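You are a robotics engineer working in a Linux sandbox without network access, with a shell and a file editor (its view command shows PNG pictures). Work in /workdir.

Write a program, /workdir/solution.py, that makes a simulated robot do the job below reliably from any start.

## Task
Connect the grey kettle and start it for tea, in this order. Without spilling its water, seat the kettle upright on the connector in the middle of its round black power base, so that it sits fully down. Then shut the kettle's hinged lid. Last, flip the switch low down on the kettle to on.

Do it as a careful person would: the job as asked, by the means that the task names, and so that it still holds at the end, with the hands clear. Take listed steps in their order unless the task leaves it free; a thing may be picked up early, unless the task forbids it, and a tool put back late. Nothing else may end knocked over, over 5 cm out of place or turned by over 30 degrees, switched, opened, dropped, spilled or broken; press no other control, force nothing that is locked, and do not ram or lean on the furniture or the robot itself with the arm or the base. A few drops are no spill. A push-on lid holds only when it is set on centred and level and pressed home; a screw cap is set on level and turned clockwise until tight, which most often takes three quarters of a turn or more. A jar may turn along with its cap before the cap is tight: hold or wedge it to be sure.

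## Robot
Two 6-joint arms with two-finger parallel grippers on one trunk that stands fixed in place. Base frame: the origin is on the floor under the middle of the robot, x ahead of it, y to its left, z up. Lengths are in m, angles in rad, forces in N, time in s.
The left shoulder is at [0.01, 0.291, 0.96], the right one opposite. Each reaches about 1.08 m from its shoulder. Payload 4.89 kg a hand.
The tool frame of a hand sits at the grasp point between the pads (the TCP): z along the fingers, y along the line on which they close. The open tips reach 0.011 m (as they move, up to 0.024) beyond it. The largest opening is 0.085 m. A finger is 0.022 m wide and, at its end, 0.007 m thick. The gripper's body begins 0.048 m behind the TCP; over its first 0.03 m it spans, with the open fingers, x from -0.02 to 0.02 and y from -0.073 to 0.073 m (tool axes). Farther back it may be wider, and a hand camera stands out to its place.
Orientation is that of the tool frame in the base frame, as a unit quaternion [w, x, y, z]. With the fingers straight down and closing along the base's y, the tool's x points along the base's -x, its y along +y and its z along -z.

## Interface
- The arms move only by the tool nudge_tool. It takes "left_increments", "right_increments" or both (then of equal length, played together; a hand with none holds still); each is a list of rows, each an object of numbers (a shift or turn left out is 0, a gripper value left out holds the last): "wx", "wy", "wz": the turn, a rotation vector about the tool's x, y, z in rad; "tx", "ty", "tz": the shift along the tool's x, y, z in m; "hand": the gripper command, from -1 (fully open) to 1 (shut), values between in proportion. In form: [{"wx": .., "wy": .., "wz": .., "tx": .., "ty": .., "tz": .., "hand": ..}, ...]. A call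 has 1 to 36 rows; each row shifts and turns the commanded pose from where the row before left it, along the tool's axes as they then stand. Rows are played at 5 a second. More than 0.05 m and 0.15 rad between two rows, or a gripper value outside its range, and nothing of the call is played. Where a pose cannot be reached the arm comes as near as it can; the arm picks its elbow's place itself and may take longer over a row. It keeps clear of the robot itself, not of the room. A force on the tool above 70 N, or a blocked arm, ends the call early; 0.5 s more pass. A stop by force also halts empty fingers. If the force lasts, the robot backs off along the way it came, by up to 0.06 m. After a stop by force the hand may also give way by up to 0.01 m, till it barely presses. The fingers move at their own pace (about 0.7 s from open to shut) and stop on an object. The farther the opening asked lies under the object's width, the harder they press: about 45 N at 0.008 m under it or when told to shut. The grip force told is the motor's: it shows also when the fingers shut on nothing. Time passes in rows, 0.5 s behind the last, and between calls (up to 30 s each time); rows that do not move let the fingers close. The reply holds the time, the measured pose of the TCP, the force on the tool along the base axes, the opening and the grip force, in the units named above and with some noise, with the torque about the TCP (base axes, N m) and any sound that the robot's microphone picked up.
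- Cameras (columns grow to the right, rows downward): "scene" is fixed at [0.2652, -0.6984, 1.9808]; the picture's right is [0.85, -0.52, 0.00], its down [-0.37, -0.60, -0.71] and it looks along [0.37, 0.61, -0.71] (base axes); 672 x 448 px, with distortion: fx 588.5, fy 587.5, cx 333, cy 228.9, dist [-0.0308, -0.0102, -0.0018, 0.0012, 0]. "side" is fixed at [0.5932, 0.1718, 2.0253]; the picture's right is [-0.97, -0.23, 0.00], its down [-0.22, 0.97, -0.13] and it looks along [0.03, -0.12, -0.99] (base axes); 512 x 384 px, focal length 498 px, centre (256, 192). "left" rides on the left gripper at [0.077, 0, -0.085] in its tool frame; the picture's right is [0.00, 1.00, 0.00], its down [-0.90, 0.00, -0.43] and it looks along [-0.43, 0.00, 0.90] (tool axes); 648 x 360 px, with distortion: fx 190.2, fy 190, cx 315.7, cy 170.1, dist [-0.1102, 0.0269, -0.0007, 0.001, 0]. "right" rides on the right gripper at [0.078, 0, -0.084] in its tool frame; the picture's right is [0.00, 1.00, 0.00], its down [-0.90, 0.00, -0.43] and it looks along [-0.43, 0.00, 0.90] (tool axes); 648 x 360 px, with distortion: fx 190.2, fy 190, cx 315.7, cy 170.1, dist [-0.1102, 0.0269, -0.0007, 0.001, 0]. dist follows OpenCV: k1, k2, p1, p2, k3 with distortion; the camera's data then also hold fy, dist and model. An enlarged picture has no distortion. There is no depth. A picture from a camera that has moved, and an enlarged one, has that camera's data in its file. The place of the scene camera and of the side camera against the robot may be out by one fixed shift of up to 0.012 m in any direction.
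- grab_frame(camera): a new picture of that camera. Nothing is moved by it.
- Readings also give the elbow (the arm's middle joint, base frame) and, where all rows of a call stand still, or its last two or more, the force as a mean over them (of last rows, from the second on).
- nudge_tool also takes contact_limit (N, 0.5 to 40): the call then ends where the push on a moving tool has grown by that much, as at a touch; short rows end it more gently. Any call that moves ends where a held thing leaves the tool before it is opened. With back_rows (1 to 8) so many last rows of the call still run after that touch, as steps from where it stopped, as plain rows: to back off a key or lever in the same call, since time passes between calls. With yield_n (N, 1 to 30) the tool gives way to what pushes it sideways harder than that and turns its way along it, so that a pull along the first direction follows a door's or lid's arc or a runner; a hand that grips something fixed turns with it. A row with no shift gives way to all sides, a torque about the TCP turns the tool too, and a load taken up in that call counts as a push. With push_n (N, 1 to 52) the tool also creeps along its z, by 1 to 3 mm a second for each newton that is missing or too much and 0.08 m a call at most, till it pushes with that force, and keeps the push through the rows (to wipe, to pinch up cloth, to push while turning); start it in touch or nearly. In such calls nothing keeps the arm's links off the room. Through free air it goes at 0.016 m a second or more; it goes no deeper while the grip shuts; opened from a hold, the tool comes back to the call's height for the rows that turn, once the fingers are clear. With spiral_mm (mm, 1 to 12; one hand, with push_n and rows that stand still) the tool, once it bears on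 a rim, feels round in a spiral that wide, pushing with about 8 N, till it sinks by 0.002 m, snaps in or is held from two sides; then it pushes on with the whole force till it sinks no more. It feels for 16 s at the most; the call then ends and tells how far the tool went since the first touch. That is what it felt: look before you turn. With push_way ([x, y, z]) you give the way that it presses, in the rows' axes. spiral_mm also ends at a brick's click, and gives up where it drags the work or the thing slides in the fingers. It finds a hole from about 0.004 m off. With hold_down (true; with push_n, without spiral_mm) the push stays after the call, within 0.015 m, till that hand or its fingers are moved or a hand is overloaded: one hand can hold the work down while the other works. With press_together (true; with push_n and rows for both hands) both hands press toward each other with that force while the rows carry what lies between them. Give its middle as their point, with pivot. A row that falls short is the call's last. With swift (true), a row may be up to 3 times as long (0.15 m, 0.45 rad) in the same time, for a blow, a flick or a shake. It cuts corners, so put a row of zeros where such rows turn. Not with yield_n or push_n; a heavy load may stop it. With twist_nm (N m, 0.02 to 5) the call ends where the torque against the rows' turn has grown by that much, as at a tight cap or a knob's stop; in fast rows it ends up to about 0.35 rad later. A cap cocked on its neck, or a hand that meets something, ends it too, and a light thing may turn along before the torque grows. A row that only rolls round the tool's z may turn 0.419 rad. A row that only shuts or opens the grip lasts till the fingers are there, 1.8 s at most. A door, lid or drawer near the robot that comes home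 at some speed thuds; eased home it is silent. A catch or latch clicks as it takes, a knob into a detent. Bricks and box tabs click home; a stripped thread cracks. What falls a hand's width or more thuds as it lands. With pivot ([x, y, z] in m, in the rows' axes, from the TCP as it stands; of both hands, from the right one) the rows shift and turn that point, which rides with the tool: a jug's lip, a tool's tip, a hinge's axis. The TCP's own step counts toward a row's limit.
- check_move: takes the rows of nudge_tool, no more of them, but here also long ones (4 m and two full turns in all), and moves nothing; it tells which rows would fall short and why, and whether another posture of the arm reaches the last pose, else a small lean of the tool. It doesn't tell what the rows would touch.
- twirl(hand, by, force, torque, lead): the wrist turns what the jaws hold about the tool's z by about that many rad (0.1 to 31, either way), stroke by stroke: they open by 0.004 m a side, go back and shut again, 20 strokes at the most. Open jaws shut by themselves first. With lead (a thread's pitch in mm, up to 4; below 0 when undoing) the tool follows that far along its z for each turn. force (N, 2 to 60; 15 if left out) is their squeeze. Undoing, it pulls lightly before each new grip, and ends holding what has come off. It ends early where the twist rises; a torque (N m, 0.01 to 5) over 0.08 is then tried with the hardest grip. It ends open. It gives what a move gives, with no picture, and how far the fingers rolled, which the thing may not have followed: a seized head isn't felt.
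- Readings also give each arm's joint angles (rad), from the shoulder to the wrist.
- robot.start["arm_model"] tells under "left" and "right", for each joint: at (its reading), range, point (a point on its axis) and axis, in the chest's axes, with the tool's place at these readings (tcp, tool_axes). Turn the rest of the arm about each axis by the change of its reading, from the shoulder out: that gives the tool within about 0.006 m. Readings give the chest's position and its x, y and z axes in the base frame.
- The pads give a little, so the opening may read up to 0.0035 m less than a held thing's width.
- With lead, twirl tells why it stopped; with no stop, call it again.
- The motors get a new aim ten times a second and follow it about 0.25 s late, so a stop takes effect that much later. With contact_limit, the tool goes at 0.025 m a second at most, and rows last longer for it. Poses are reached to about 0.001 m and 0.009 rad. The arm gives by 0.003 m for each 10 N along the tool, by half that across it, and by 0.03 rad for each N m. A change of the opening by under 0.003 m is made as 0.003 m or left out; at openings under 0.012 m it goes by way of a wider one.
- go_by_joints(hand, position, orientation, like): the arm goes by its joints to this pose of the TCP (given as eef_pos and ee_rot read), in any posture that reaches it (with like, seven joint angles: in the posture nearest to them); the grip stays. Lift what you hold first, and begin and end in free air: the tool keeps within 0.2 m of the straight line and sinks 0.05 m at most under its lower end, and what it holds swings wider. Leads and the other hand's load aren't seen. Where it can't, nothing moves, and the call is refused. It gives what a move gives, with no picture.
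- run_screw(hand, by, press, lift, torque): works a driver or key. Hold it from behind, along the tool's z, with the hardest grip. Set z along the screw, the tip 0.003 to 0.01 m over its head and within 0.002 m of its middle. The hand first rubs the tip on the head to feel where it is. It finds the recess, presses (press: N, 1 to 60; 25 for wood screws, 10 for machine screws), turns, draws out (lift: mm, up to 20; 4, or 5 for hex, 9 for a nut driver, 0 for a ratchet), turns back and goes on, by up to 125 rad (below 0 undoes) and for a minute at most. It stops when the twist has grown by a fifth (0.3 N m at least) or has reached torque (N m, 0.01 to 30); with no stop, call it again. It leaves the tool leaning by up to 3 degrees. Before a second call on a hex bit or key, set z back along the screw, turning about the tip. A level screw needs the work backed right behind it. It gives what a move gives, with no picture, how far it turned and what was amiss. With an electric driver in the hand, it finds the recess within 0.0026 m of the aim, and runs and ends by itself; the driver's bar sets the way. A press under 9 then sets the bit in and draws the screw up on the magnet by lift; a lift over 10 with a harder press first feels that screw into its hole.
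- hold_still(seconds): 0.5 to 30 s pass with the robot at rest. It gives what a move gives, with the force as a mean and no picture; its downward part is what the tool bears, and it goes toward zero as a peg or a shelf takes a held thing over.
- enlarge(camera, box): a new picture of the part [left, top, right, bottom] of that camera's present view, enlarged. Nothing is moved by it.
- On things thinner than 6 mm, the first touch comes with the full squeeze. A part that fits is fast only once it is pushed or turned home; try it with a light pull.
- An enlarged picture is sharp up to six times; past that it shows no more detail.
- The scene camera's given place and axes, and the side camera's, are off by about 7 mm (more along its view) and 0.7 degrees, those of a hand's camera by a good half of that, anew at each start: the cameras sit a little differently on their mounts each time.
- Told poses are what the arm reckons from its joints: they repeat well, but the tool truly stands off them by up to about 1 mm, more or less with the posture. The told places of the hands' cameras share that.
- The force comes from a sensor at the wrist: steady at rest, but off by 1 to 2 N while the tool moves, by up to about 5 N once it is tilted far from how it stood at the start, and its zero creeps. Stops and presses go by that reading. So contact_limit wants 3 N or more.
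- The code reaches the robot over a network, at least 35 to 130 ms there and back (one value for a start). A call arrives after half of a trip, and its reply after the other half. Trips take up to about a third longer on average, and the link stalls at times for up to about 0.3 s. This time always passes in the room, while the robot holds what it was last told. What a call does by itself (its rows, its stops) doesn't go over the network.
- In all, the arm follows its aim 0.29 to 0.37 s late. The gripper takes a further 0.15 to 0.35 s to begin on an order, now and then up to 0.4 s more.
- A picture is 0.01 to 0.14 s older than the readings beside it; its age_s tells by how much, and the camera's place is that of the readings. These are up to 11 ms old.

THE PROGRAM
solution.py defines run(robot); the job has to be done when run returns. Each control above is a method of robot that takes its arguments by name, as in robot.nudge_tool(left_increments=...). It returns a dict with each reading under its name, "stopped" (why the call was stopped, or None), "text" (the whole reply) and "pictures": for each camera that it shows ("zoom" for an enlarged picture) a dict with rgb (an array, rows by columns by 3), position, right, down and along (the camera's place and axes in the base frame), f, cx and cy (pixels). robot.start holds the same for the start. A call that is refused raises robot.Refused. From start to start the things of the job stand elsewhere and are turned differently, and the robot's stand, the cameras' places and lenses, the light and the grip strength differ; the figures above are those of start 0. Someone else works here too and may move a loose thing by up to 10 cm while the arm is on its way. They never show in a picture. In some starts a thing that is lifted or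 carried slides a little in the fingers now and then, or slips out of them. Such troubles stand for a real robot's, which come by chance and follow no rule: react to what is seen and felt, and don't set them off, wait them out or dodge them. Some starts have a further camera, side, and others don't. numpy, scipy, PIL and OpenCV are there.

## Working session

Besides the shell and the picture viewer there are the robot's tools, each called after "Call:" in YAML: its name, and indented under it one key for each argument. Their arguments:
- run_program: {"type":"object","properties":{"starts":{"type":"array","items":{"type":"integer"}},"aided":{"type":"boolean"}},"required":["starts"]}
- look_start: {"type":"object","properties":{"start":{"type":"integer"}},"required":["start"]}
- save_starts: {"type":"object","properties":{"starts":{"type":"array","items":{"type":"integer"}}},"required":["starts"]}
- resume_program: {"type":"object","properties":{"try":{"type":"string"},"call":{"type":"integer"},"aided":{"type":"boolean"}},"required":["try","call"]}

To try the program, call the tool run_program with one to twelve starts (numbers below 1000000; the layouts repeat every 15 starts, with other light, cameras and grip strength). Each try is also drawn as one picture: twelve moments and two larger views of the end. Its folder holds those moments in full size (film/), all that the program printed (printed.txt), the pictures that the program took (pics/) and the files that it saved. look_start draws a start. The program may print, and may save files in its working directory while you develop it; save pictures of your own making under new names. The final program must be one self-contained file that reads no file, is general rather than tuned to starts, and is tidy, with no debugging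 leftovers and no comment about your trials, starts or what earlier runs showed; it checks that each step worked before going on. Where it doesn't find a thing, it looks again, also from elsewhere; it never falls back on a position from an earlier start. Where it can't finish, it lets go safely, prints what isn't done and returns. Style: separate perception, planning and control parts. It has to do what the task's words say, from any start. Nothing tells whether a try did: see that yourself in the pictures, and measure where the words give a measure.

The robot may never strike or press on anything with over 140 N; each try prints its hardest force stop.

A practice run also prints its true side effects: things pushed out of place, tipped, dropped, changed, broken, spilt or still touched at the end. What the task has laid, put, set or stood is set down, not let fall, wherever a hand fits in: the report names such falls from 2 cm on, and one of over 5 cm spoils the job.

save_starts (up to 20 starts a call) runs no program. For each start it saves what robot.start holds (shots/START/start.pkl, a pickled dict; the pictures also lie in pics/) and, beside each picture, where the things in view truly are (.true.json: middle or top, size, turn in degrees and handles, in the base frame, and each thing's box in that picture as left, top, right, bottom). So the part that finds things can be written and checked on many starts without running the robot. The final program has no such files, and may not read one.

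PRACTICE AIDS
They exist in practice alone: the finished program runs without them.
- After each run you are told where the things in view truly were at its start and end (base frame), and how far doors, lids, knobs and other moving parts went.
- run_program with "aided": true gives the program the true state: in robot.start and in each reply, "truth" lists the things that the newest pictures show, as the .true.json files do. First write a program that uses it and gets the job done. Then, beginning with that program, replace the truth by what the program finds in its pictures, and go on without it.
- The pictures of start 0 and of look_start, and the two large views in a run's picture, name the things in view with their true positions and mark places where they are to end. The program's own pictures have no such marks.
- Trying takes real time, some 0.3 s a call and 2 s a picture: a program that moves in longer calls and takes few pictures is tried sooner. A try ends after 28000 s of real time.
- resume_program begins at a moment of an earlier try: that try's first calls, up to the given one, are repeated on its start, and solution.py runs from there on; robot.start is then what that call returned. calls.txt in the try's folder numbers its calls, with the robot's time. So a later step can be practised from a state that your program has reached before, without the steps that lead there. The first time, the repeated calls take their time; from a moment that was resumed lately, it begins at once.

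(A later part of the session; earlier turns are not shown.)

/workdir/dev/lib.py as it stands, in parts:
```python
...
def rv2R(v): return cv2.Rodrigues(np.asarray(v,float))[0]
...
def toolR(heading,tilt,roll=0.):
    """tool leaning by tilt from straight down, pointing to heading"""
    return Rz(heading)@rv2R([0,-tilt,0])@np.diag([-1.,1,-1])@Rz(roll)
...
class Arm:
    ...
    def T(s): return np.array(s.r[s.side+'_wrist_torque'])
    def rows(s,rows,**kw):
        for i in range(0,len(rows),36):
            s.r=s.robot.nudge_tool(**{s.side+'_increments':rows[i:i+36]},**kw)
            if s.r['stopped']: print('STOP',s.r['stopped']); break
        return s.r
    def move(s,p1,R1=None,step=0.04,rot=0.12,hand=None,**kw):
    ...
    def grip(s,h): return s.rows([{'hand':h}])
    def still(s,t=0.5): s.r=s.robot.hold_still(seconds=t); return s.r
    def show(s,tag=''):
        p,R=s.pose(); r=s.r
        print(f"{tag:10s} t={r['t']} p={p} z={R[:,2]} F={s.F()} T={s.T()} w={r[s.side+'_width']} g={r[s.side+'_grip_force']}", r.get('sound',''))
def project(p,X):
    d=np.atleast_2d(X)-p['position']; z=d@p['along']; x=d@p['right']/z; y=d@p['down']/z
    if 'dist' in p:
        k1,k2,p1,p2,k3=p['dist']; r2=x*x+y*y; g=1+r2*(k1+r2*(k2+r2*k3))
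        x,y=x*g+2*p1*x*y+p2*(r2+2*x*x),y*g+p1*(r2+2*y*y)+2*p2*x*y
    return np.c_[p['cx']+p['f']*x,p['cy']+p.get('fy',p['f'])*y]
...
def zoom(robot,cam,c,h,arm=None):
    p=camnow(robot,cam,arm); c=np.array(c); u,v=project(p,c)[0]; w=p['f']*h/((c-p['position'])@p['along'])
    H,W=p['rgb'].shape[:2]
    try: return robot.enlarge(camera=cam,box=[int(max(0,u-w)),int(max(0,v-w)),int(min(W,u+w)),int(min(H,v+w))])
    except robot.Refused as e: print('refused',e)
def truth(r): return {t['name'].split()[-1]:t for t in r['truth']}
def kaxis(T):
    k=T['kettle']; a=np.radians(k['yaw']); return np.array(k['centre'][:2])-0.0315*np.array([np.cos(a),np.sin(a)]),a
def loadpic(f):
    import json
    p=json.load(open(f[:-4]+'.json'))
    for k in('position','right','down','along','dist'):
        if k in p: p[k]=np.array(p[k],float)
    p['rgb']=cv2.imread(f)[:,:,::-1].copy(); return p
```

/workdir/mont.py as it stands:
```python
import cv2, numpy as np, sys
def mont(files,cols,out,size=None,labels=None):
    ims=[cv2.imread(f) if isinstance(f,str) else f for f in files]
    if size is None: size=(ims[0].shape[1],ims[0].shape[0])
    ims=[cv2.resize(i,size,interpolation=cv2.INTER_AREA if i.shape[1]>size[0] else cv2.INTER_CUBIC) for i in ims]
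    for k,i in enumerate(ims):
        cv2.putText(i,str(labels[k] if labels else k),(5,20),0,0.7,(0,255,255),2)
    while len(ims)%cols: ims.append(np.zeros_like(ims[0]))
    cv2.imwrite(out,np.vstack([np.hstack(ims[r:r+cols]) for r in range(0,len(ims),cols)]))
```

View /workdir/view/a.png

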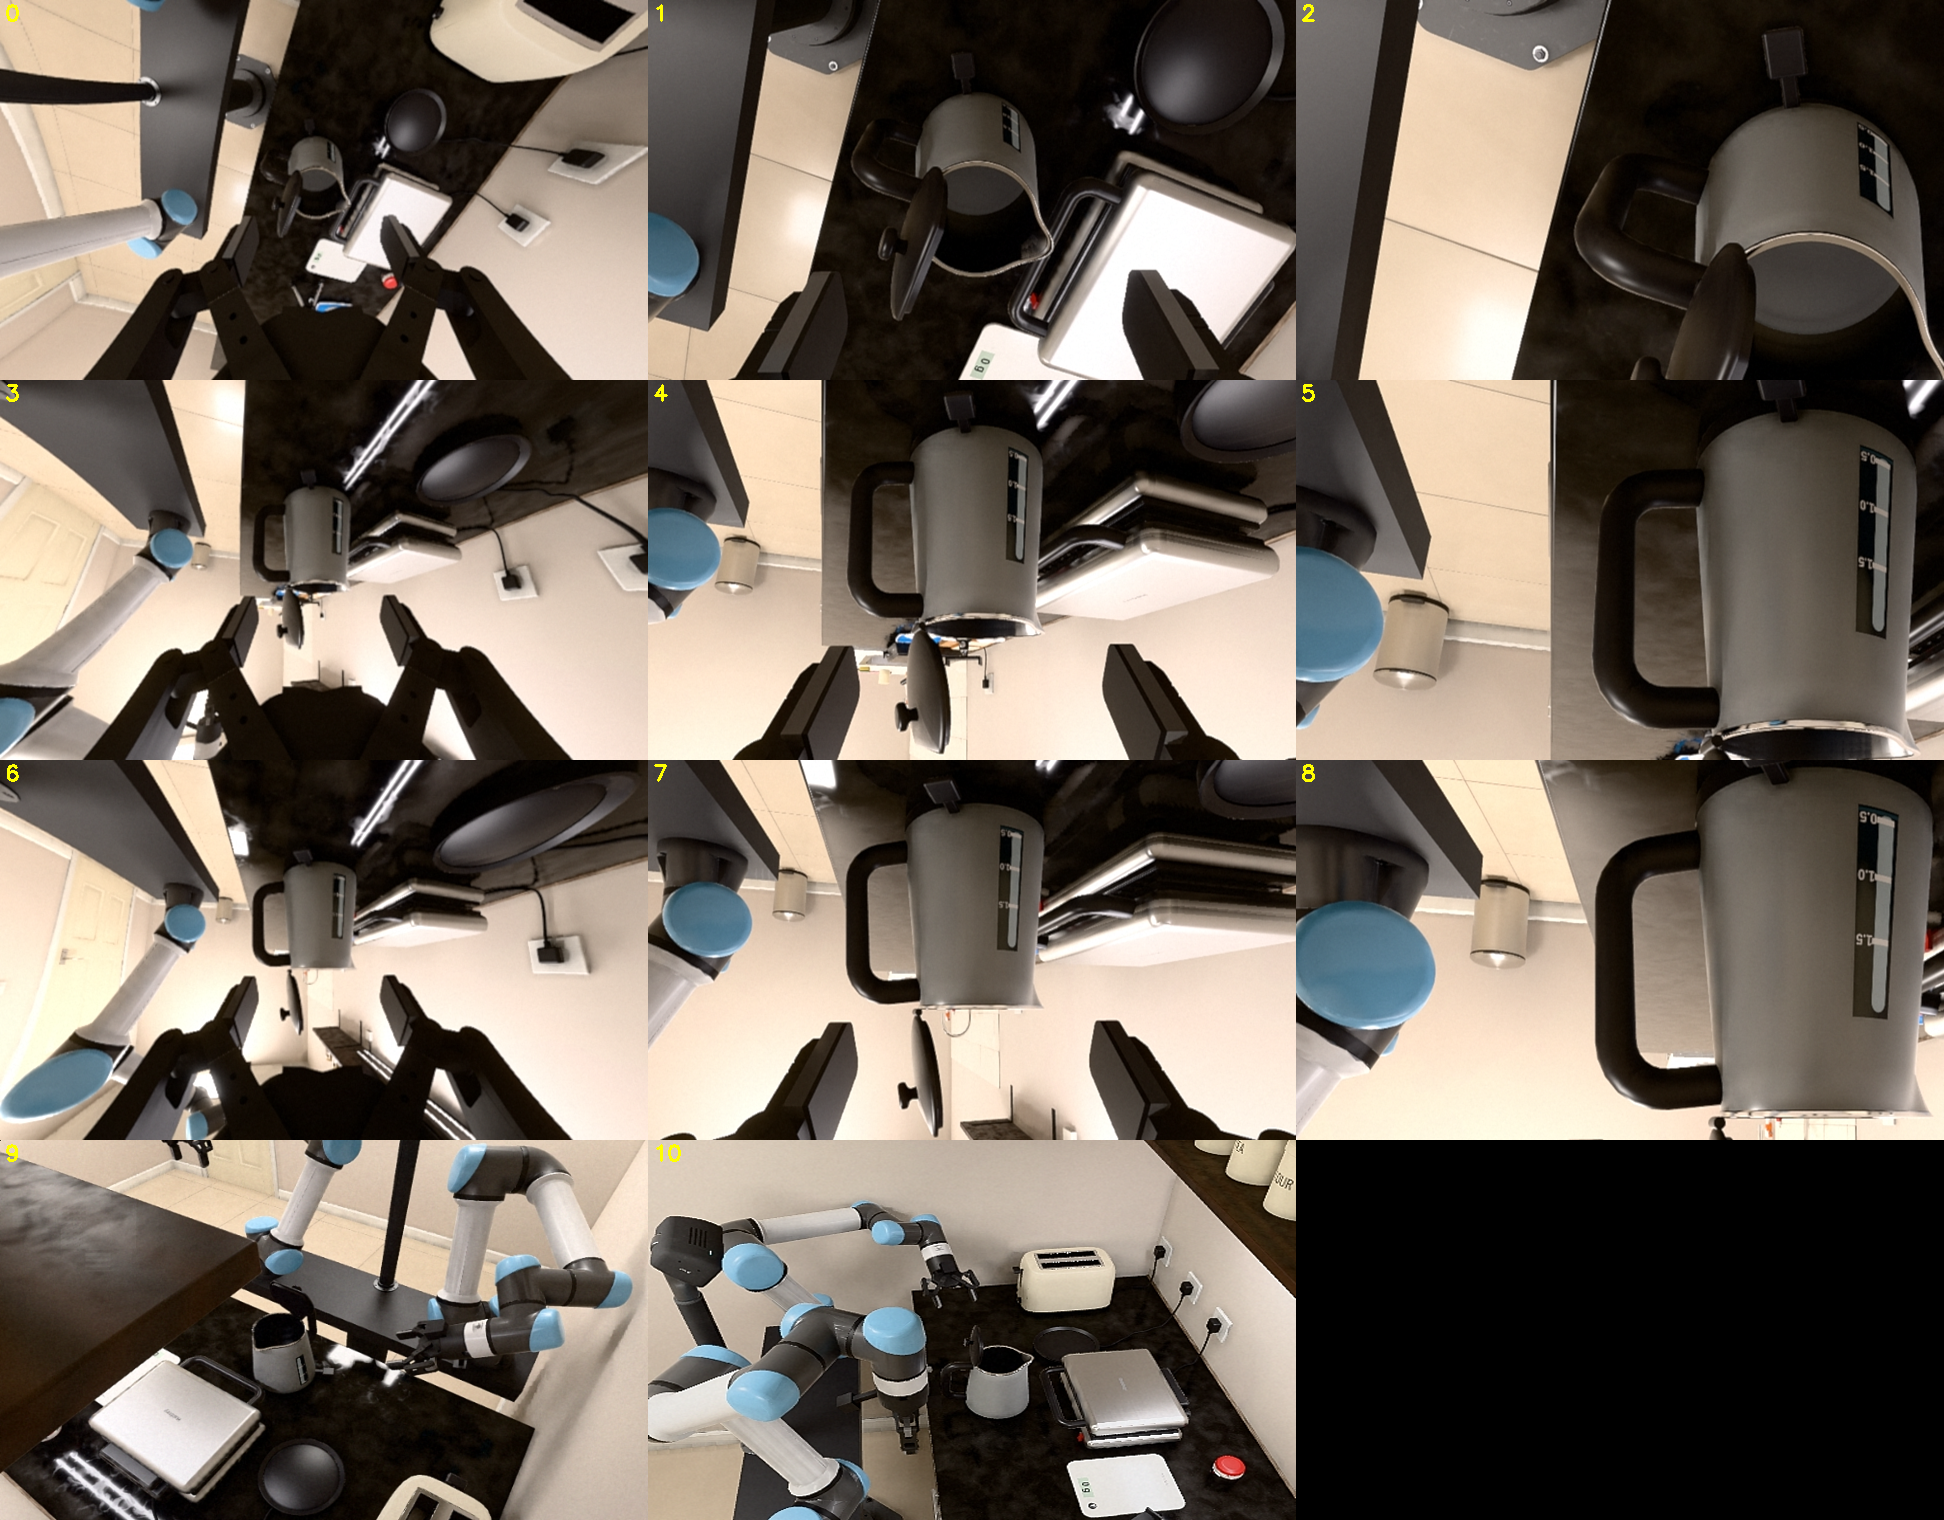

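```bash
cd /workdir/dev; cat > rect.py <<'E'
from lib import *
def rect(p,o,e1,e2,r1,r2,res=0.0004,gamma=0.6,grid=0.02):
    a=np.arange(r1[0],r1[1],res); b=np.arange(r2[1],r2[0],-res)
    A,B=np.meshgrid(a,b); X=np.array(o)+A[...,None]*np.array(e1)+B[...,None]*np.array(e2)
    uv=project(p,X.reshape(-1,3)).reshape(*A.shape,2).astype(np.float32)-0.5
    im=cv2.remap(p['rgb'][:,:,::-1],uv[...,0],uv[...,1],cv2.INTER_CUBIC); im=(255*(im/255.)**gamma).astype(np.uint8)
    ov=im.copy()
    if grid:
        for g in np.arange(np.ceil(r1[0]/grid)*grid,r1[1],grid):
            x=int(round((g-r1[0])/res)); cv2.line(ov,(x,0),(x,im.shape[0]),(0,255,0),1); cv2.putText(im,f'{g*100:.0f}',(x+2,12),0,0.45,(0,0,255),1)
        for g in np.arange(np.ceil(r2[0]/grid)*grid,r2[1],grid):
            y=int(round((r2[1]-g)/res)); cv2.line(ov,(0,y),(im.shape[1],y),(0,255,0),1); cv2.putText(im,f'{g*100:.0f}',(2,y-2),0,0.45,(0,0,255),1)
    return cv2.addWeighted(im,0.8,ov,0.2,0)
if __name__=='__main__':
    a=np.radians(179); e=np.array([np.cos(a),np.sin(a),0]); o=np.array([0.484,0.008,0.9])-0.0315*e
    ims=[rect(loadpic(f'../runs/003_start11/pics/{n}_zoom.png'),o,e,[0,0,1],(-0.1,0.16),(-0.02,0.34)) for n in('018','019','012')]
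    cv2.imwrite('../view/a.png',np.hstack(ims))
E
python3 rect.py
```

```text
(no output)
```

View /workdir/view/a.png

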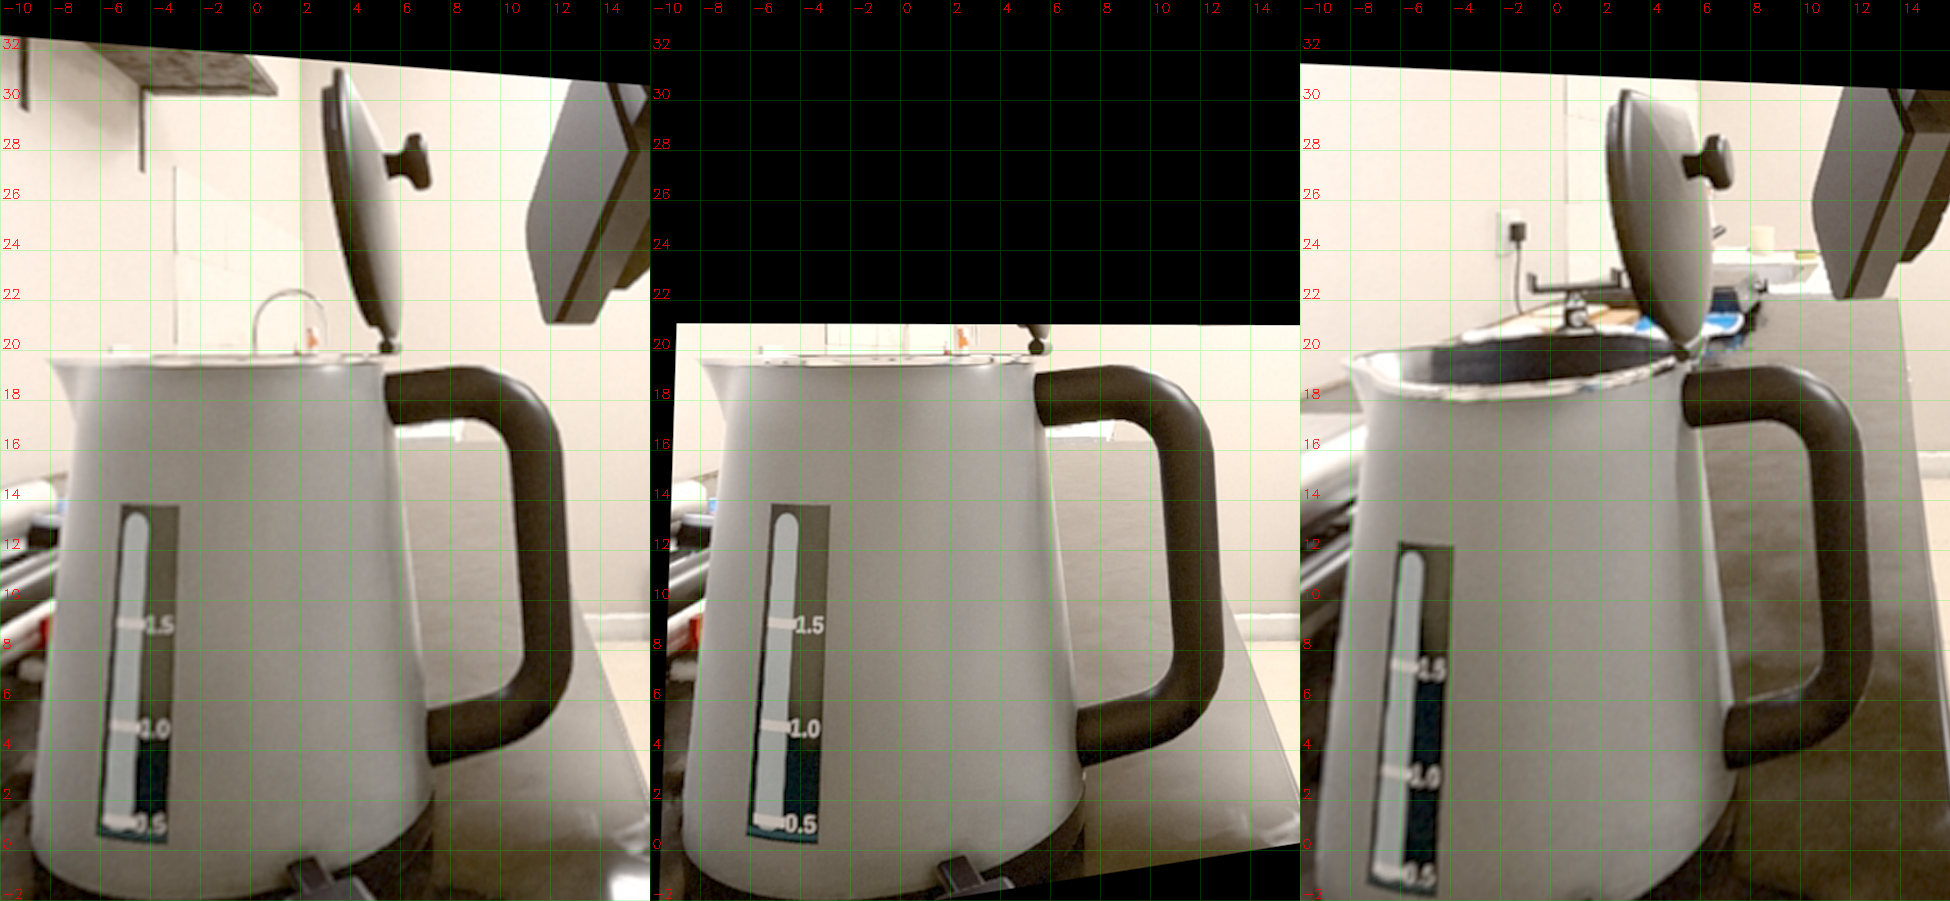

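```bash
cd /workdir/dev; cat > e2.py <<'E'
def kshow(robot,tag):
    r=robot.grab_frame(camera='scene'); T=truth(r); k=T['kettle']; print('   ',tag,k['centre'],k['yaw'],k['tilt'],k['foot_top_z'],T.get('lid',{}).get('now')); return T
def run(robot):
    L=Arm(robot,'left'); Rr=Arm(robot,'right'); T=truth(robot.start)
    Rr.move([0.3,-0.4,1.35]); L.r=Rr.r
    for name,(r,z,tilt) in dict(G1=(0.108,0.172,45),G2=(0.088,0.178,35),G3=(0.118,0.13,60),G4=(0.116,0.160,25)).items():
        ax,yaw=kaxis(T); e=np.array([np.cos(yaw),np.sin(yaw),0]); g=np.r_[ax,0.9+z]+r*e; R=toolR(yaw+np.pi,np.radians(tilt))
        L.move(g-0.07*R[:,2],R,hand=-0.3); L.move(g,R,step=0.02); L.still(); L.show(name)
        L.grip(1); L.still(); L.show('gripped')
        for dz in (0.01,0.01,0.02):
            L.rows([dict(zip(('tx','ty','tz'),map(float,R.T@[0,0,dz/2])))]*2); L.still(1); L.show('lift'); T=kshow(robot,'')
        L.still(3); T=kshow(robot,'3s')
        L.rows([dict(zip(('tx','ty','tz'),map(float,R.T@[0,0,-0.005])))]*8); L.still(); L.show('down')
        L.grip(-0.3); L.rows([{'tz':-0.035}]*2); T=kshow(robot,'released')
E
cat lib.py e2.py > ../solution.py
```

```text
(no output)
```

Call:
run_program:
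  starts: [11]
  aided: true

```text
start 11: the program ran to its end; ended at 105 s after 85 calls; force stops 0; side effects: none; picture: runs/004_start11/film.png
truly, at the start (base frame, m): kettle middle [0.484, 0.008, 0.998], turned 179.0 degrees; kettle base middle [0.74, 0.217, 0.911], turned -94.0 degrees; kettle lid middle [0.462, 0.007, 1.156], turned to 82.0 degrees (shut 0.0, open 82.0); kettle switch middle [0.462, 0.105, 0.922], turned to 0.0 degrees (shut 0.0, open 14.0)
truly, at the end (base frame, m): kettle middle [0.463, 0.006, 0.998], turned 179.0 degrees; kettle base middle [0.74, 0.217, 0.911], turned -94.0 degrees; kettle lid middle [0.442, 0.006, 1.156], turned to 81.8 degrees (shut 0.0, open 82.0); kettle switch middle [0.441, 0.103, 0.922], turned to 0.0 degrees (shut 0.0, open 14.0)
truly, parts that move: kettle lid turns from 0 (shut) to 82 (open) degrees: 82 at the start, 81.4 to 82 on the way, 81.8 at the end; kettle switch turns from 0 (shut) to 14 (open) degrees: 0 at the start, 0 to 0 on the way, 0 at the end; sandwich press lid turns from 0 (shut) to 100 (open) degrees: -0 at the start, -0 to -0 on the way, -0 at the end
1.118 ] z=[ 0.5707 -0.0073 -0.8211] F=[  0.1   0.4 -11.5] T=[ 0.02  0.32 -0.02] w=0.0237 g=27.8 
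     [0.45, 0.006, 1.027] 179.0 19 [0.899, 1.156] -0.0
    3s [0.45, 0.006, 1.027] 179.0 19 [0.899, 1.156] -0.0
down       t=50.7 p=[0.421  0.0066 1.082 ] z=[ 0.5862 -0.0106 -0.8101] F=[-3.   0.4 -2.3] T=[-0.06 -0.22 -0.03] w=0.0237 g=27.9 
    released [0.469, 0.007, 0.998] 179.0 0 [0.9, 1.096] -0.0
G3         t=58.3 p=[0.3827 0.0088 1.0305] z=[ 0.8645 -0.0159 -0.5024] F=[ 0.1  0.4 -0.4] T=[-0.02 -0.08 -0.05] w=0.0552 g=0.0 
gripped    t=60.8 p=[0.3826 0.0088 1.0305] z=[ 0.8637 -0.0112 -0.5038] F=[ 0.6  0.7 -0.3] T=[-0.17 -0.1  -0.15] w=0.0223 g=28.3 
lift       t=63.5 p=[0.3833 0.0086 1.0404] z=[ 0.8623 -0.0139 -0.5062] F=[ 1.3  0.3 -8.7] T=[-0.02  0.03 -0.08] w=0.0223 g=27.5 
     [0.468, 0.007, 1.003] 179.0 3 [0.9, 1.106] -0.0
lift       t=66.3 p=[0.3831 0.0086 1.0502] z=[ 0.8614 -0.0122 -0.5077] F=[-0.2  0.8 -7.6] T=[-0.06  0.15 -0.13] w=0.0223 g=28.2 
     [0.466, 0.007, 1.008] 179.0 6 [0.9, 1.117] -0.0
lift       t=69.0 p=[0.3834 0.0082 1.0698] z=[ 0.8637 -0.0112 -0.5038] F=[ 1.1  0.6 -9.1] T=[ 0.05  0.13 -0.01] w=0.0223 g=28.0 
     [0.462, 0.007, 1.018] 179.0 12 [0.899, 1.137] -0.0
    3s [0.462, 0.007, 1.018] 179.0 12 [0.899, 1.137] -0.0
down       t=76.1 p=[0.3812 0.0086 1.0328] z=[ 0.8717 -0.0157 -0.4898] F=[-3.7  0.4 -2.7] T=[-0.02 -0.19 -0.08] w=0.0223 g=28.2 
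    released [0.467, 0.007, 0.998] 179.0 0 [0.9, 1.096] 81.8
G4         t=84.0 p=[0.3824 0.0087 1.0598] z=[ 0.4254 -0.0078 -0.905 ] F=[ 0.2  0.2 -0.1] T=[-0.03 -0.01  0.01] w=0.0552 g=0.0 
gripped    t=86.6 p=[0.3823 0.0088 1.0597] z=[ 0.4254 -0.0083 -0.905 ] F=[ 0.3 -1.   0.1] T=[ 0.23 -0.09  0.03] w=0.0232 g=28.2 
lift       t=89.2 p=[0.3832 0.0087 1.0673] z=[ 0.4219 -0.0078 -0.9066] F=[ 0.3  0.4 -8.1] T=[0.02 0.13 0.  ] w=0.0232 g=27.6 
     [0.465, 0.007, 1.002] 179.0 2 [0.9, 1.104] -0.0
lift       t=91.9 p=[0.3827 0.0088 1.08  ] z=[ 0.4219 -0.0098 -0.9066] F=[ 0.1 -0.3 -8.3] T=[-0.06  0.11 -0.04] w=0.0232 g=27.7 
     [0.459, 0.007, 1.009] 179.0 6 [0.899, 1.119] -0.0
lift       t=94.7 p=[0.382  0.0085 1.0998] z=[ 0.4219 -0.0078 -0.9066] F=[ 0.6  0.1 -8.6] T=[0.   0.16 0.  ] w=0.0232 g=28.1 
     [0.448, 0.007, 1.02] 179.0 13 [0.899, 1.14] -0.0
    3s [0.448, 0.007, 1.02] 179.0 13 [0.899, 1.14] -0.0
down       t=101.7 p=[0.3811 0.0078 1.0631] z=[ 0.4328 -0.0122 -0.9014] F=[-3.9  0.2 -1.3] T=[-0.06 -0.14 -0.01] w=0.0232 g=27.4 
    released [0.463, 0.006, 0.998] 179.0 0 [0.9, 1.096] 81.8
```

```bash
cd /workdir; cat $(ls -d runs/* | tail -1)/printed.txt
```

```text
G1         t=7.5 p=[0.408  0.0085 1.0715] z=[ 0.7078 -0.0188 -0.7062] F=[ 0.6  0.4 -0.5] T=[-0.05 -0.03 -0.05] w=0.0552 g=0.0 
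gripped    t=10.0 p=[0.408  0.0086 1.0715] z=[ 0.7072 -0.0198 -0.7067] F=[ 0.1  0.8 -0.4] T=[-0.07 -0.18 -0.03] w=0.0232 g=28.0 
lift       t=12.8 p=[0.4082 0.009  1.0813] z=[ 0.7028 -0.0187 -0.7112] F=[ 0.3  1.  -8.7] T=[-0.07  0.14 -0.12] w=0.0237 g=27.7 
     [0.48, 0.008, 1.004] 179.0 3 [0.9, 1.108] -0.0
lift       t=15.5 p=[0.4082 0.009  1.0911] z=[ 0.7046 -0.0187 -0.7093] F=[  0.6   0.6 -10. ] T=[-0.03  0.15 -0.05] w=0.0237 g=27.8 
     [0.474, 0.008, 1.009] 179.0 7 [0.899, 1.119] -0.0
lift       t=18.2 p=[0.4081 0.0091 1.1113] z=[ 0.7059 -0.0206 -0.708 ] F=[  1.3   0.5 -11. ] T=[-0.05  0.13 -0.1 ] w=0.0237 g=27.7 
     [0.461, 0.008, 1.022] 179.0 15 [0.899, 1.145] -0.0
    3s [0.461, 0.008, 1.022] 179.0 15 [0.899, 1.145] -0.0
down       t=25.2 p=[0.4065 0.0086 1.0752] z=[ 0.7153 -0.0207 -0.6985] F=[-3.3  0.5 -2.3] T=[-0.12 -0.15 -0.1 ] w=0.0237 g=27.6 
    released [0.479, 0.006, 0.998] 179.0 0 [0.9, 1.096] 81.9
G2         t=32.2 p=[0.4227 0.0068 1.0784] z=[ 0.5707 -0.0105 -0.8211] F=[ 0.3  0.5 -0.4] T=[-0.06 -0.02 -0.06] w=0.0552 g=0.1 
gripped    t=35.4 p=[0.4227 0.0069 1.0784] z=[ 0.5706 -0.013  -0.8211] F=[-0.2  1.5  0.2] T=[-0.03  0.03  0.03] w=0.0237 g=27.7 
lift       t=38.0 p=[0.4239 0.0069 1.0855] z=[ 0.5602 -0.0104 -0.8283] F=[  0.9   0.8 -11.3] T=[-0.05  0.37 -0.03] w=0.0237 g=26.8 
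     [0.476, 0.006, 1.003] 179.0 3 [0.9, 1.106] -0.0
lift       t=40.7 p=[0.4225 0.0067 1.0985] z=[ 0.5618 -0.0085 -0.8272] F=[  1.    0.7 -11.6] T=[-0.06  0.32 -0.08] w=0.0237 g=27.4 
     [0.467, 0.006, 1.012] 179.0 8 [0.899, 1.124] -0.0
lift       t=43.6 p=[0.4224 0.0063 1.118 ] z=[ 0.5707 -0.0073 -0.8211] F=[  0.1   0.4 -11.5] T=[ 0.02  0.32 -0.02] w=0.0237 g=27.8 
     [0.45, 0.006, 1.027] 179.0 19 [0.899, 1.156] -0.0
    3s [0.45, 0.006, 1.027] 179.0 19 [0.899, 1.156] -0.0
down       t=50.7 p=[0.421  0.0066 1.082 ] z=[ 0.5862 -0.0106 -0.8101] F=[-3.   0.4 -2.3] T=[-0.06 -0.22 -0.03] w=0.0237 g=27.9 
    released [0.469, 0.007, 0.998] 179.0 0 [0.9, 1.096] -0.0
G3         t=58.3 p=[0.3827 0.0088 1.0305] z=[ 0.8645 -0.0159 -0.5024] F=[ 0.1  0.4 -0.4] T=[-0.02 -0.08 -0.05] w=0.0552 g=0.0 
gripped    t=60.8 p=[0.3826 0.0088 1.0305] z=[ 0.8637 -0.0112 -0.5038] F=[ 0.6  0.7 -0.3] T=[-0.17 -0.1  -0.15] w=0.0223 g=28.3 
lift       t=63.5 p=[0.3833 0.0086 1.0404] z=[ 0.8623 -0.0139 -0.5062] F=[ 1.3  0.3 -8.7] T=[-0.02  0.03 -0.08] w=0.0223 g=27.5 
     [0.468, 0.007, 1.003] 179.0 3 [0.9, 1.106] -0.0
lift       t=66.3 p=[0.3831 0.0086 1.0502] z=[ 0.8614 -0.0122 -0.5077] F=[-0.2  0.8 -7.6] T=[-0.06  0.15 -0.13] w=0.0223 g=28.2 
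     [0.466, 0.007, 1.008] 179.0 6 [0.9, 1.117] -0.0
lift       t=69.0 p=[0.3834 0.0082 1.0698] z=[ 0.8637 -0.0112 -0.5038] F=[ 1.1  0.6 -9.1] T=[ 0.05  0.13 -0.01] w=0.0223 g=28.0 
     [0.462, 0.007, 1.018] 179.0 12 [0.899, 1.137] -0.0
    3s [0.462, 0.007, 1.018] 179.0 12 [0.899, 1.137] -0.0
down       t=76.1 p=[0.3812 0.0086 1.0328] z=[ 0.8717 -0.0157 -0.4898] F=[-3.7  0.4 -2.7] T=[-0.02 -0.19 -0.08] w=0.0223 g=28.2 
    released [0.467, 0.007, 0.998] 179.0 0 [0.9, 1.096] 81.8
G4         t=84.0 p=[0.3824 0.0087 1.0598] z=[ 0.4254 -0.0078 -0.905 ] F=[ 0.2  0.2 -0.1] T=[-0.03 -0.01  0.01] w=0.0552 g=0.0 
gripped    t=86.6 p=[0.3823 0.0088 1.0597] z=[ 0.4254 -0.0083 -0.905 ] F=[ 0.3 -1.   0.1] T=[ 0.23 -0.09  0.03] w=0.0232 g=28.2 
lift       t=89.2 p=[0.3832 0.0087 1.0673] z=[ 0.4219 -0.0078 -0.9066] F=[ 0.3  0.4 -8.1] T=[0.02 0.13 0.  ] w=0.0232 g=27.6 
     [0.465, 0.007, 1.002] 179.0 2 [0.9, 1.104] -0.0
lift       t=91.9 p=[0.3827 0.0088 1.08  ] z=[ 0.4219 -0.0098 -0.9066] F=[ 0.1 -0.3 -8.3] T=[-0.06  0.11 -0.04] w=0.0232 g=27.7 
     [0.459, 0.007, 1.009] 179.0 6 [0.899, 1.119] -0.0
lift       t=94.7 p=[0.382  0.0085 1.0998] z=[ 0.4219 -0.0078 -0.9066] F=[ 0.6  0.1 -8.6] T=[0.   0.16 0.  ] w=0.0232 g=28.1 
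     [0.448, 0.007, 1.02] 179.0 13 [0.899, 1.14] -0.0
    3s [0.448, 0.007, 1.02] 179.0 13 [0.899, 1.14] -0.0
down       t=101.7 p=[0.3811 0.0078 1.0631] z=[ 0.4328 -0.0122 -0.9014] F=[-3.9  0.2 -1.3] T=[-0.06 -0.14 -0.01] w=0.0232 g=27.4 
    released [0.463, 0.006, 0.998] 179.0 0 [0.9, 1.096] 81.8
```

```bash
cd /workdir/dev; cat >> lib.py <<'E'
def kshow(robot,tag='',arm=None):
    r=robot.grab_frame(camera='scene'); T=truth(r); k=T['kettle']
    lid=[t['now'] for t in r['truth'] if t['name']=='kettle lid']
    print('    K',tag,k['centre'],'yaw',k['yaw'],'tilt',k['tilt'],k['foot_top_z'],k['handles'],'lid',lid); return T
def truth(r): return {t['name'].split()[-1]:t for t in r['truth'] if t['name'].startswith('kettle')}
def wrows(R,d,n): return [dict(zip(('tx','ty','tz'),map(float,R.T@np.array(d)/n)))]*n
E
cat > e2.py <<'E'
def run(robot):
    L=Arm(robot,'left'); Rr=Arm(robot,'right'); T=truth(robot.start)
    Rr.move([0.3,-0.4,1.35]); L.r=Rr.r
    for name,(r,z,tilt) in dict(A=(0.084,0.170,30),B=(0.086,0.178,55),C=(0.084,0.181,70)).items():
        ax,yaw=kaxis(T); e=np.array([np.cos(yaw),np.sin(yaw),0]); g=np.r_[ax,0.9+z]+r*e; R=toolR(yaw+np.pi,np.radians(tilt))
        L.move(g-0.07*R[:,2],R,hand=-0.3); L.move(g,R,step=0.02)
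        L.grip(1); L.still(); L.show(name)
        path=[(0.005,0.02),(0.01,0.025),(0.005,0.025),(0,0.02)]
        for dr,dz in path:
            L.rows(wrows(R,-dr*e+[0,0,dz],3)); L.still(1); L.show('lift'); T=kshow(robot,'')
        zoom(robot,'side',g-0.05*e-[0,0,0.02],0.2)
        L.still(5); T=kshow(robot,'5s')
        for dr,dz in path[::-1]: L.rows(wrows(R,dr*e-[0,0,dz],4))
        L.still(); L.show('down')
        L.grip(-0.3); L.rows([{'tz':-0.035}]*2); T=kshow(robot,'released')
E
cat lib.py e2.py > ../solution.py
```

```text
(no output)
```

Call:
run_program:
  starts: [11]
  aided: true

```text
start 11: the program ran to its end; ended at 105 s after 82 calls; force stops 0; side effects: none; picture: runs/005_start11/film.png
truly, at the start (base frame, m): kettle middle [0.484, 0.008, 0.998], turned 179.0 degrees; kettle base middle [0.74, 0.217, 0.911], turned -94.0 degrees; kettle lid middle [0.462, 0.007, 1.156], turned to 82.0 degrees (shut 0.0, open 82.0); kettle switch middle [0.462, 0.105, 0.922], turned to 0.0 degrees (shut 0.0, open 14.0)
truly, at the end (base frame, m): kettle middle [0.465, 0.013, 0.998], turned 175.0 degrees; kettle base middle [0.74, 0.217, 0.911], turned -94.0 degrees; kettle lid middle [0.443, 0.014, 1.156], turned to 82.0 degrees (shut 0.0, open 82.0); kettle switch middle [0.449, 0.111, 0.922], turned to 0.0 degrees (shut 0.0, open 14.0)
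truly, parts that move: kettle lid turns from 0 (shut) to 82 (open) degrees: 82 at the start, 81.1 to 82 on the way, 82 at the end; kettle switch turns from 0 (shut) to 14 (open) degrees: 0 at the start, 0 to 0 on the way, 0 at the end; sandwich press lid turns from 0 (shut) to 100 (open) degrees: -0 at the start, -0 to -0 on the way, -0 at the end; sandwich press switch turns from -7 (shut) to 7 (open) degrees: -7 at the start, -7 to -7 on the way, -7 at the end
4 -0.1 ] w=0.0237 g=27.8 
    K  [0.474, 0.006, 1.011] yaw 179.0 tilt 8 [0.899, 1.124] [[0.384, 0.007, 1.039]] lid [81.6]
lift       t=49.4 p=[0.4395 0.0058 1.1228] z=[ 0.8203 -0.0154 -0.5718] F=[  0.9   0.5 -13.9] T=[-0.05  0.29 -0.09] w=0.0237 g=27.8 
    K  [0.456, 0.006, 1.036] yaw 179.0 tilt 26 [0.9, 1.172] [[0.379, 0.007, 1.091]] lid [81.3]
lift       t=52.3 p=[0.4444 0.006  1.148 ] z=[ 0.8203 -0.0154 -0.5718] F=[  0.5   0.5 -14.3] T=[-0.03  0.22 -0.08] w=0.0237 g=28.0 
    K  [0.461, 0.006, 1.061] yaw 179.0 tilt 26 [0.925, 1.197] [[0.384, 0.007, 1.116]] lid [81.3]
lift       t=55.2 p=[0.4449 0.0059 1.1676] z=[ 0.8203 -0.0154 -0.5718] F=[  0.5   0.5 -14.7] T=[-0.02  0.14 -0.09] w=0.0237 g=28.3 
    K  [0.462, 0.005, 1.081] yaw 179.0 tilt 26 [0.945, 1.217] [[0.384, 0.007, 1.136]] lid [81.3]
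    K 5s [0.462, 0.005, 1.081] yaw 179.0 tilt 26 [0.945, 1.217] [[0.384, 0.007, 1.136]] lid [81.3]
down       t=67.9 p=[0.4227 0.0069 1.0825] z=[ 0.8294 -0.0165 -0.5585] F=[-3.5  0.1 -2.4] T=[-0.02 -0.16 -0.05] w=0.0239 g=26.4 
    K released [0.468, 0.012, 0.998] yaw 175.0 tilt 0 [0.9, 1.096] [[0.375, 0.019, 1.013]] lid [81.7]
C          t=76.8 p=[0.4161 0.0167 1.0813] z=[ 0.9354 -0.081  -0.3442] F=[ 0.2 -0.1  0.1] T=[-0.13  0.01  0.02] w=0.0239 g=28.5 
lift       t=79.7 p=[0.4206 0.0161 1.1009] z=[ 0.9341 -0.0782 -0.3484] F=[  0.5   0.9 -10.5] T=[ 0.01  0.24 -0.12] w=0.0239 g=27.7 
    K  [0.459, 0.013, 1.013] yaw 175.0 tilt 9 [0.899, 1.128] [[0.37, 0.021, 1.043]] lid [81.6]
lift       t=82.6 p=[0.4312 0.0155 1.1257] z=[ 0.9356 -0.0787 -0.3442] F=[  0.7   1.1 -14.2] T=[ 0.    0.41 -0.19] w=0.0239 g=28.0 
    K  [0.456, 0.013, 1.036] yaw 175.0 tilt 19 [0.908, 1.164] [[0.373, 0.02, 1.08]] lid [81.4]
lift       t=85.5 p=[0.4357 0.0152 1.151 ] z=[ 0.9366 -0.0788 -0.3415] F=[  0.6   0.7 -14.2] T=[ 0.01  0.36 -0.15] w=0.0239 g=26.5 
    K  [0.46, 0.013, 1.06] yaw 175.0 tilt 19 [0.932, 1.189] [[0.377, 0.02, 1.105]] lid [81.4]
lift       t=88.4 p=[0.4358 0.0147 1.1706] z=[ 0.9363 -0.0771 -0.3427] F=[  1.    0.9 -14.1] T=[ 0.    0.38 -0.15] w=0.0239 g=27.6 
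    K  [0.46, 0.013, 1.08] yaw 175.0 tilt 19 [0.951, 1.209] [[0.377, 0.02, 1.125]] lid [81.4]
    K 5s [0.459, 0.013, 1.079] yaw 175.0 tilt 20 [0.95, 1.209] [[0.376, 0.02, 1.125]] lid [81.4]
down       t=101.2 p=[0.4151 0.0168 1.0839] z=[ 0.9419 -0.0794 -0.3263] F=[-2.5  1.2 -4.3] T=[-0.08 -0.13 -0.13] w=0.0239 g=28.0 
    K released [0.465, 0.013, 0.998] yaw 175.0 tilt 0 [0.9, 1.096] [[0.372, 0.02, 1.013]] lid [82.0]
```

```bash
cd /workdir; D=$(ls -d runs/* | tail -1); head -22 $D/printed.txt; python3 -c "
from mont import mont
import glob
mont(sorted(glob.glob('$D/pics/*zoom.png')),3,'view/a.png')"
```

```text
A          t=9.7 p=[0.4321 0.0087 1.0697] z=[ 0.5002 -0.0099 -0.8659] F=[-0.3  0.1 -0.5] T=[-0.06 -0.16 -0.05] w=0.0232 g=27.7 
lift       t=12.5 p=[0.4382 0.009  1.0858] z=[ 0.4803 -0.0098 -0.877 ] F=[  0.2   0.3 -14.4] T=[-0.01  0.72 -0.04] w=0.0232 g=27.4 
    K  [0.481, 0.008, 1.009] yaw 179.0 tilt 6 [0.899, 1.119] [[0.39, 0.009, 1.034]] lid [81.7]
lift       t=15.5 p=[0.4469 0.0088 1.1147] z=[ 0.4968 -0.0148 -0.8678] F=[ -0.2   0.2 -14.2] T=[ 0.01  0.7  -0.03] w=0.0232 g=27.7 
    K  [0.491, 0.007, 1.039] yaw 179.0 tilt 5 [0.93, 1.147] [[0.399, 0.009, 1.062]] lid [81.7]
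lift       t=18.4 p=[0.4519 0.0088 1.1392] z=[ 0.5018 -0.0134 -0.8649] F=[  0.6   0.5 -14.4] T=[-0.03  0.79 -0.07] w=0.0232 g=27.6 
    K  [0.497, 0.007, 1.063] yaw 179.0 tilt 5 [0.956, 1.171] [[0.405, 0.009, 1.087]] lid [81.7]
lift       t=21.3 p=[0.4522 0.0087 1.1592] z=[ 0.5018 -0.0134 -0.8649] F=[  0.4   0.3 -14.6] T=[-0.01  0.73 -0.06] w=0.0232 g=27.5 
    K  [0.496, 0.007, 1.083] yaw 179.0 tilt 5 [0.975, 1.191] [[0.405, 0.009, 1.106]] lid [81.7]
    K 5s [0.496, 0.007, 1.083] yaw 179.0 tilt 5 [0.975, 1.191] [[0.405, 0.009, 1.107]] lid [81.7]
down       t=34.2 p=[0.4308 0.0085 1.0752] z=[ 0.5305 -0.0151 -0.8476] F=[-3.3  0.5 -2.6] T=[-0.03 -0.15 -0.04] w=0.0232 g=27.3 
    K released [0.48, 0.006, 0.998] yaw 179.0 tilt 0 [0.9, 1.096] [[0.386, 0.007, 1.013]] lid [81.7]
B          t=43.6 p=[0.4254 0.0067 1.0785] z=[ 0.8193 -0.0109 -0.5732] F=[ 0.2  0.2 -0.5] T=[-0.01 -0.2  -0.05] w=0.0237 g=27.9 
lift       t=46.5 p=[0.4311 0.0064 1.0959] z=[ 0.8141 -0.0127 -0.5805] F=[  1.1   0.9 -12.4] T=[-0.03  0.24 -0.1 ] w=0.0237 g=27.8 
    K  [0.474, 0.006, 1.011] yaw 179.0 tilt 8 [0.899, 1.124] [[0.384, 0.007, 1.039]] lid [81.6]
lift       t=49.4 p=[0.4395 0.0058 1.1228] z=[ 0.8203 -0.0154 -0.5718] F=[  0.9   0.5 -13.9] T=[-0.05  0.29 -0.09] w=0.0237 g=27.8 
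    K  [0.456, 0.006, 1.036] yaw 179.0 tilt 26 [0.9, 1.172] [[0.379, 0.007, 1.091]] lid [81.3]
lift       t=52.3 p=[0.4444 0.006  1.148 ] z=[ 0.8203 -0.0154 -0.5718] F=[  0.5   0.5 -14.3] T=[-0.03  0.22 -0.08] w=0.0237 g=28.0 
    K  [0.461, 0.006, 1.061] yaw 179.0 tilt 26 [0.925, 1.197] [[0.384, 0.007, 1.116]] lid [81.3]
lift       t=55.2 p=[0.4449 0.0059 1.1676] z=[ 0.8203 -0.0154 -0.5718] F=[  0.5   0.5 -14.7] T=[-0.02  0.14 -0.09] w=0.0237 g=28.3 
    K  [0.462, 0.005, 1.081] yaw 179.0 tilt 26 [0.945, 1.217] [[0.384, 0.007, 1.136]] lid [81.3]
    K 5s [0.462, 0.005, 1.081] yaw 179.0 tilt 26 [0.945, 1.217] [[0.384, 0.007, 1.136]] lid [81.3]
```

View /workdir/view/a.png

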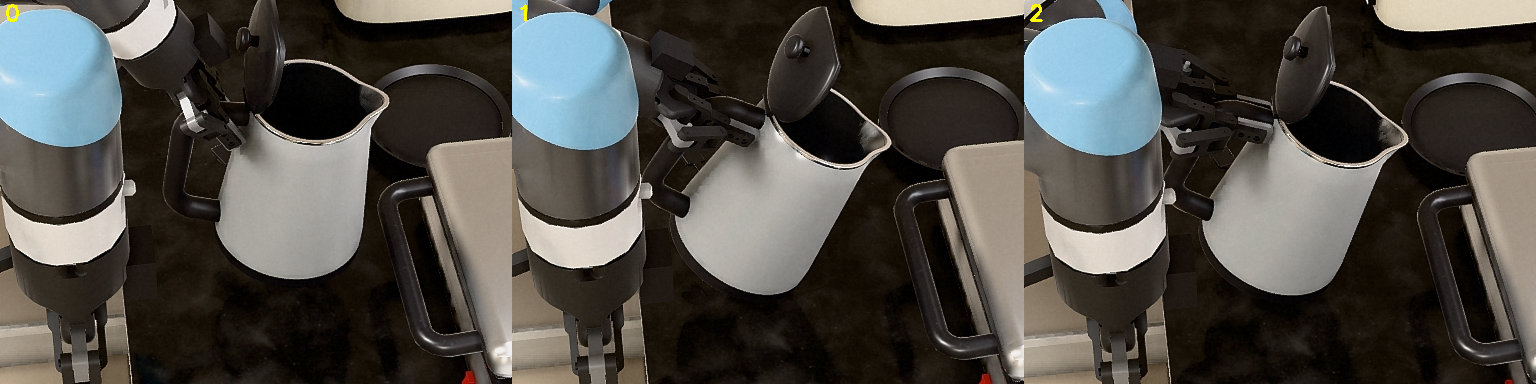

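```bash
cd /workdir/dev; cat > e2.py <<'E'
def run(robot):
    L=Arm(robot,'left'); Rr=Arm(robot,'right'); T=truth(robot.start)
    Rr.move([0.3,-0.4,1.35]); L.r=Rr.r
    for (r,z,tilt) in [(0.087,0.170,30),(0.081,0.170,30),(0.084,0.175,30),(0.085,0.165,30),(0.086,0.160,30),(0.082,0.165,24),(0.087,0.168,38)]:
        ax,yaw=kaxis(T); e=np.array([np.cos(yaw),np.sin(yaw),0]); g=np.r_[ax,0.9+z]+r*e; R=toolR(yaw+np.pi,np.radians(tilt))
        L.move(g-0.07*R[:,2],R,hand=-0.3); L.move(g,R,step=0.02)
        L.grip(1); L.still(); L.show(f'{r} {z} {tilt}'); 
        L.rows(wrows(R,[0,0,0.045],9)); L.show('lift'); T=kshow(robot,'')
        a=np.radians(min(12,T['kettle']['tilt']))
        L.rows([{'wy':-a/3}]*3); R2=R@rv2R([0,-a,0]); L.show('level'); T=kshow(robot,'')
        L.rows(wrows(R2,[0,0,0.03],1)+wrows(R2,[0,0,-0.03],1)+wrows(R2,-0.04*e,1)+wrows(R2,0.04*e,1)+[{'ty':0.04},{'ty':-0.04}]); T=kshow(robot,'shaken')
        L.rows([{'wy':a/3}]*3); L.rows(wrows(R,[0,0,-0.045],9))
        L.grip(-0.3); L.rows([{'tz':-0.035}]*2); T=truth(robot.grab_frame(camera='scene'))
E
cat lib.py e2.py > ../solution.py
```

```text
(no output)
```

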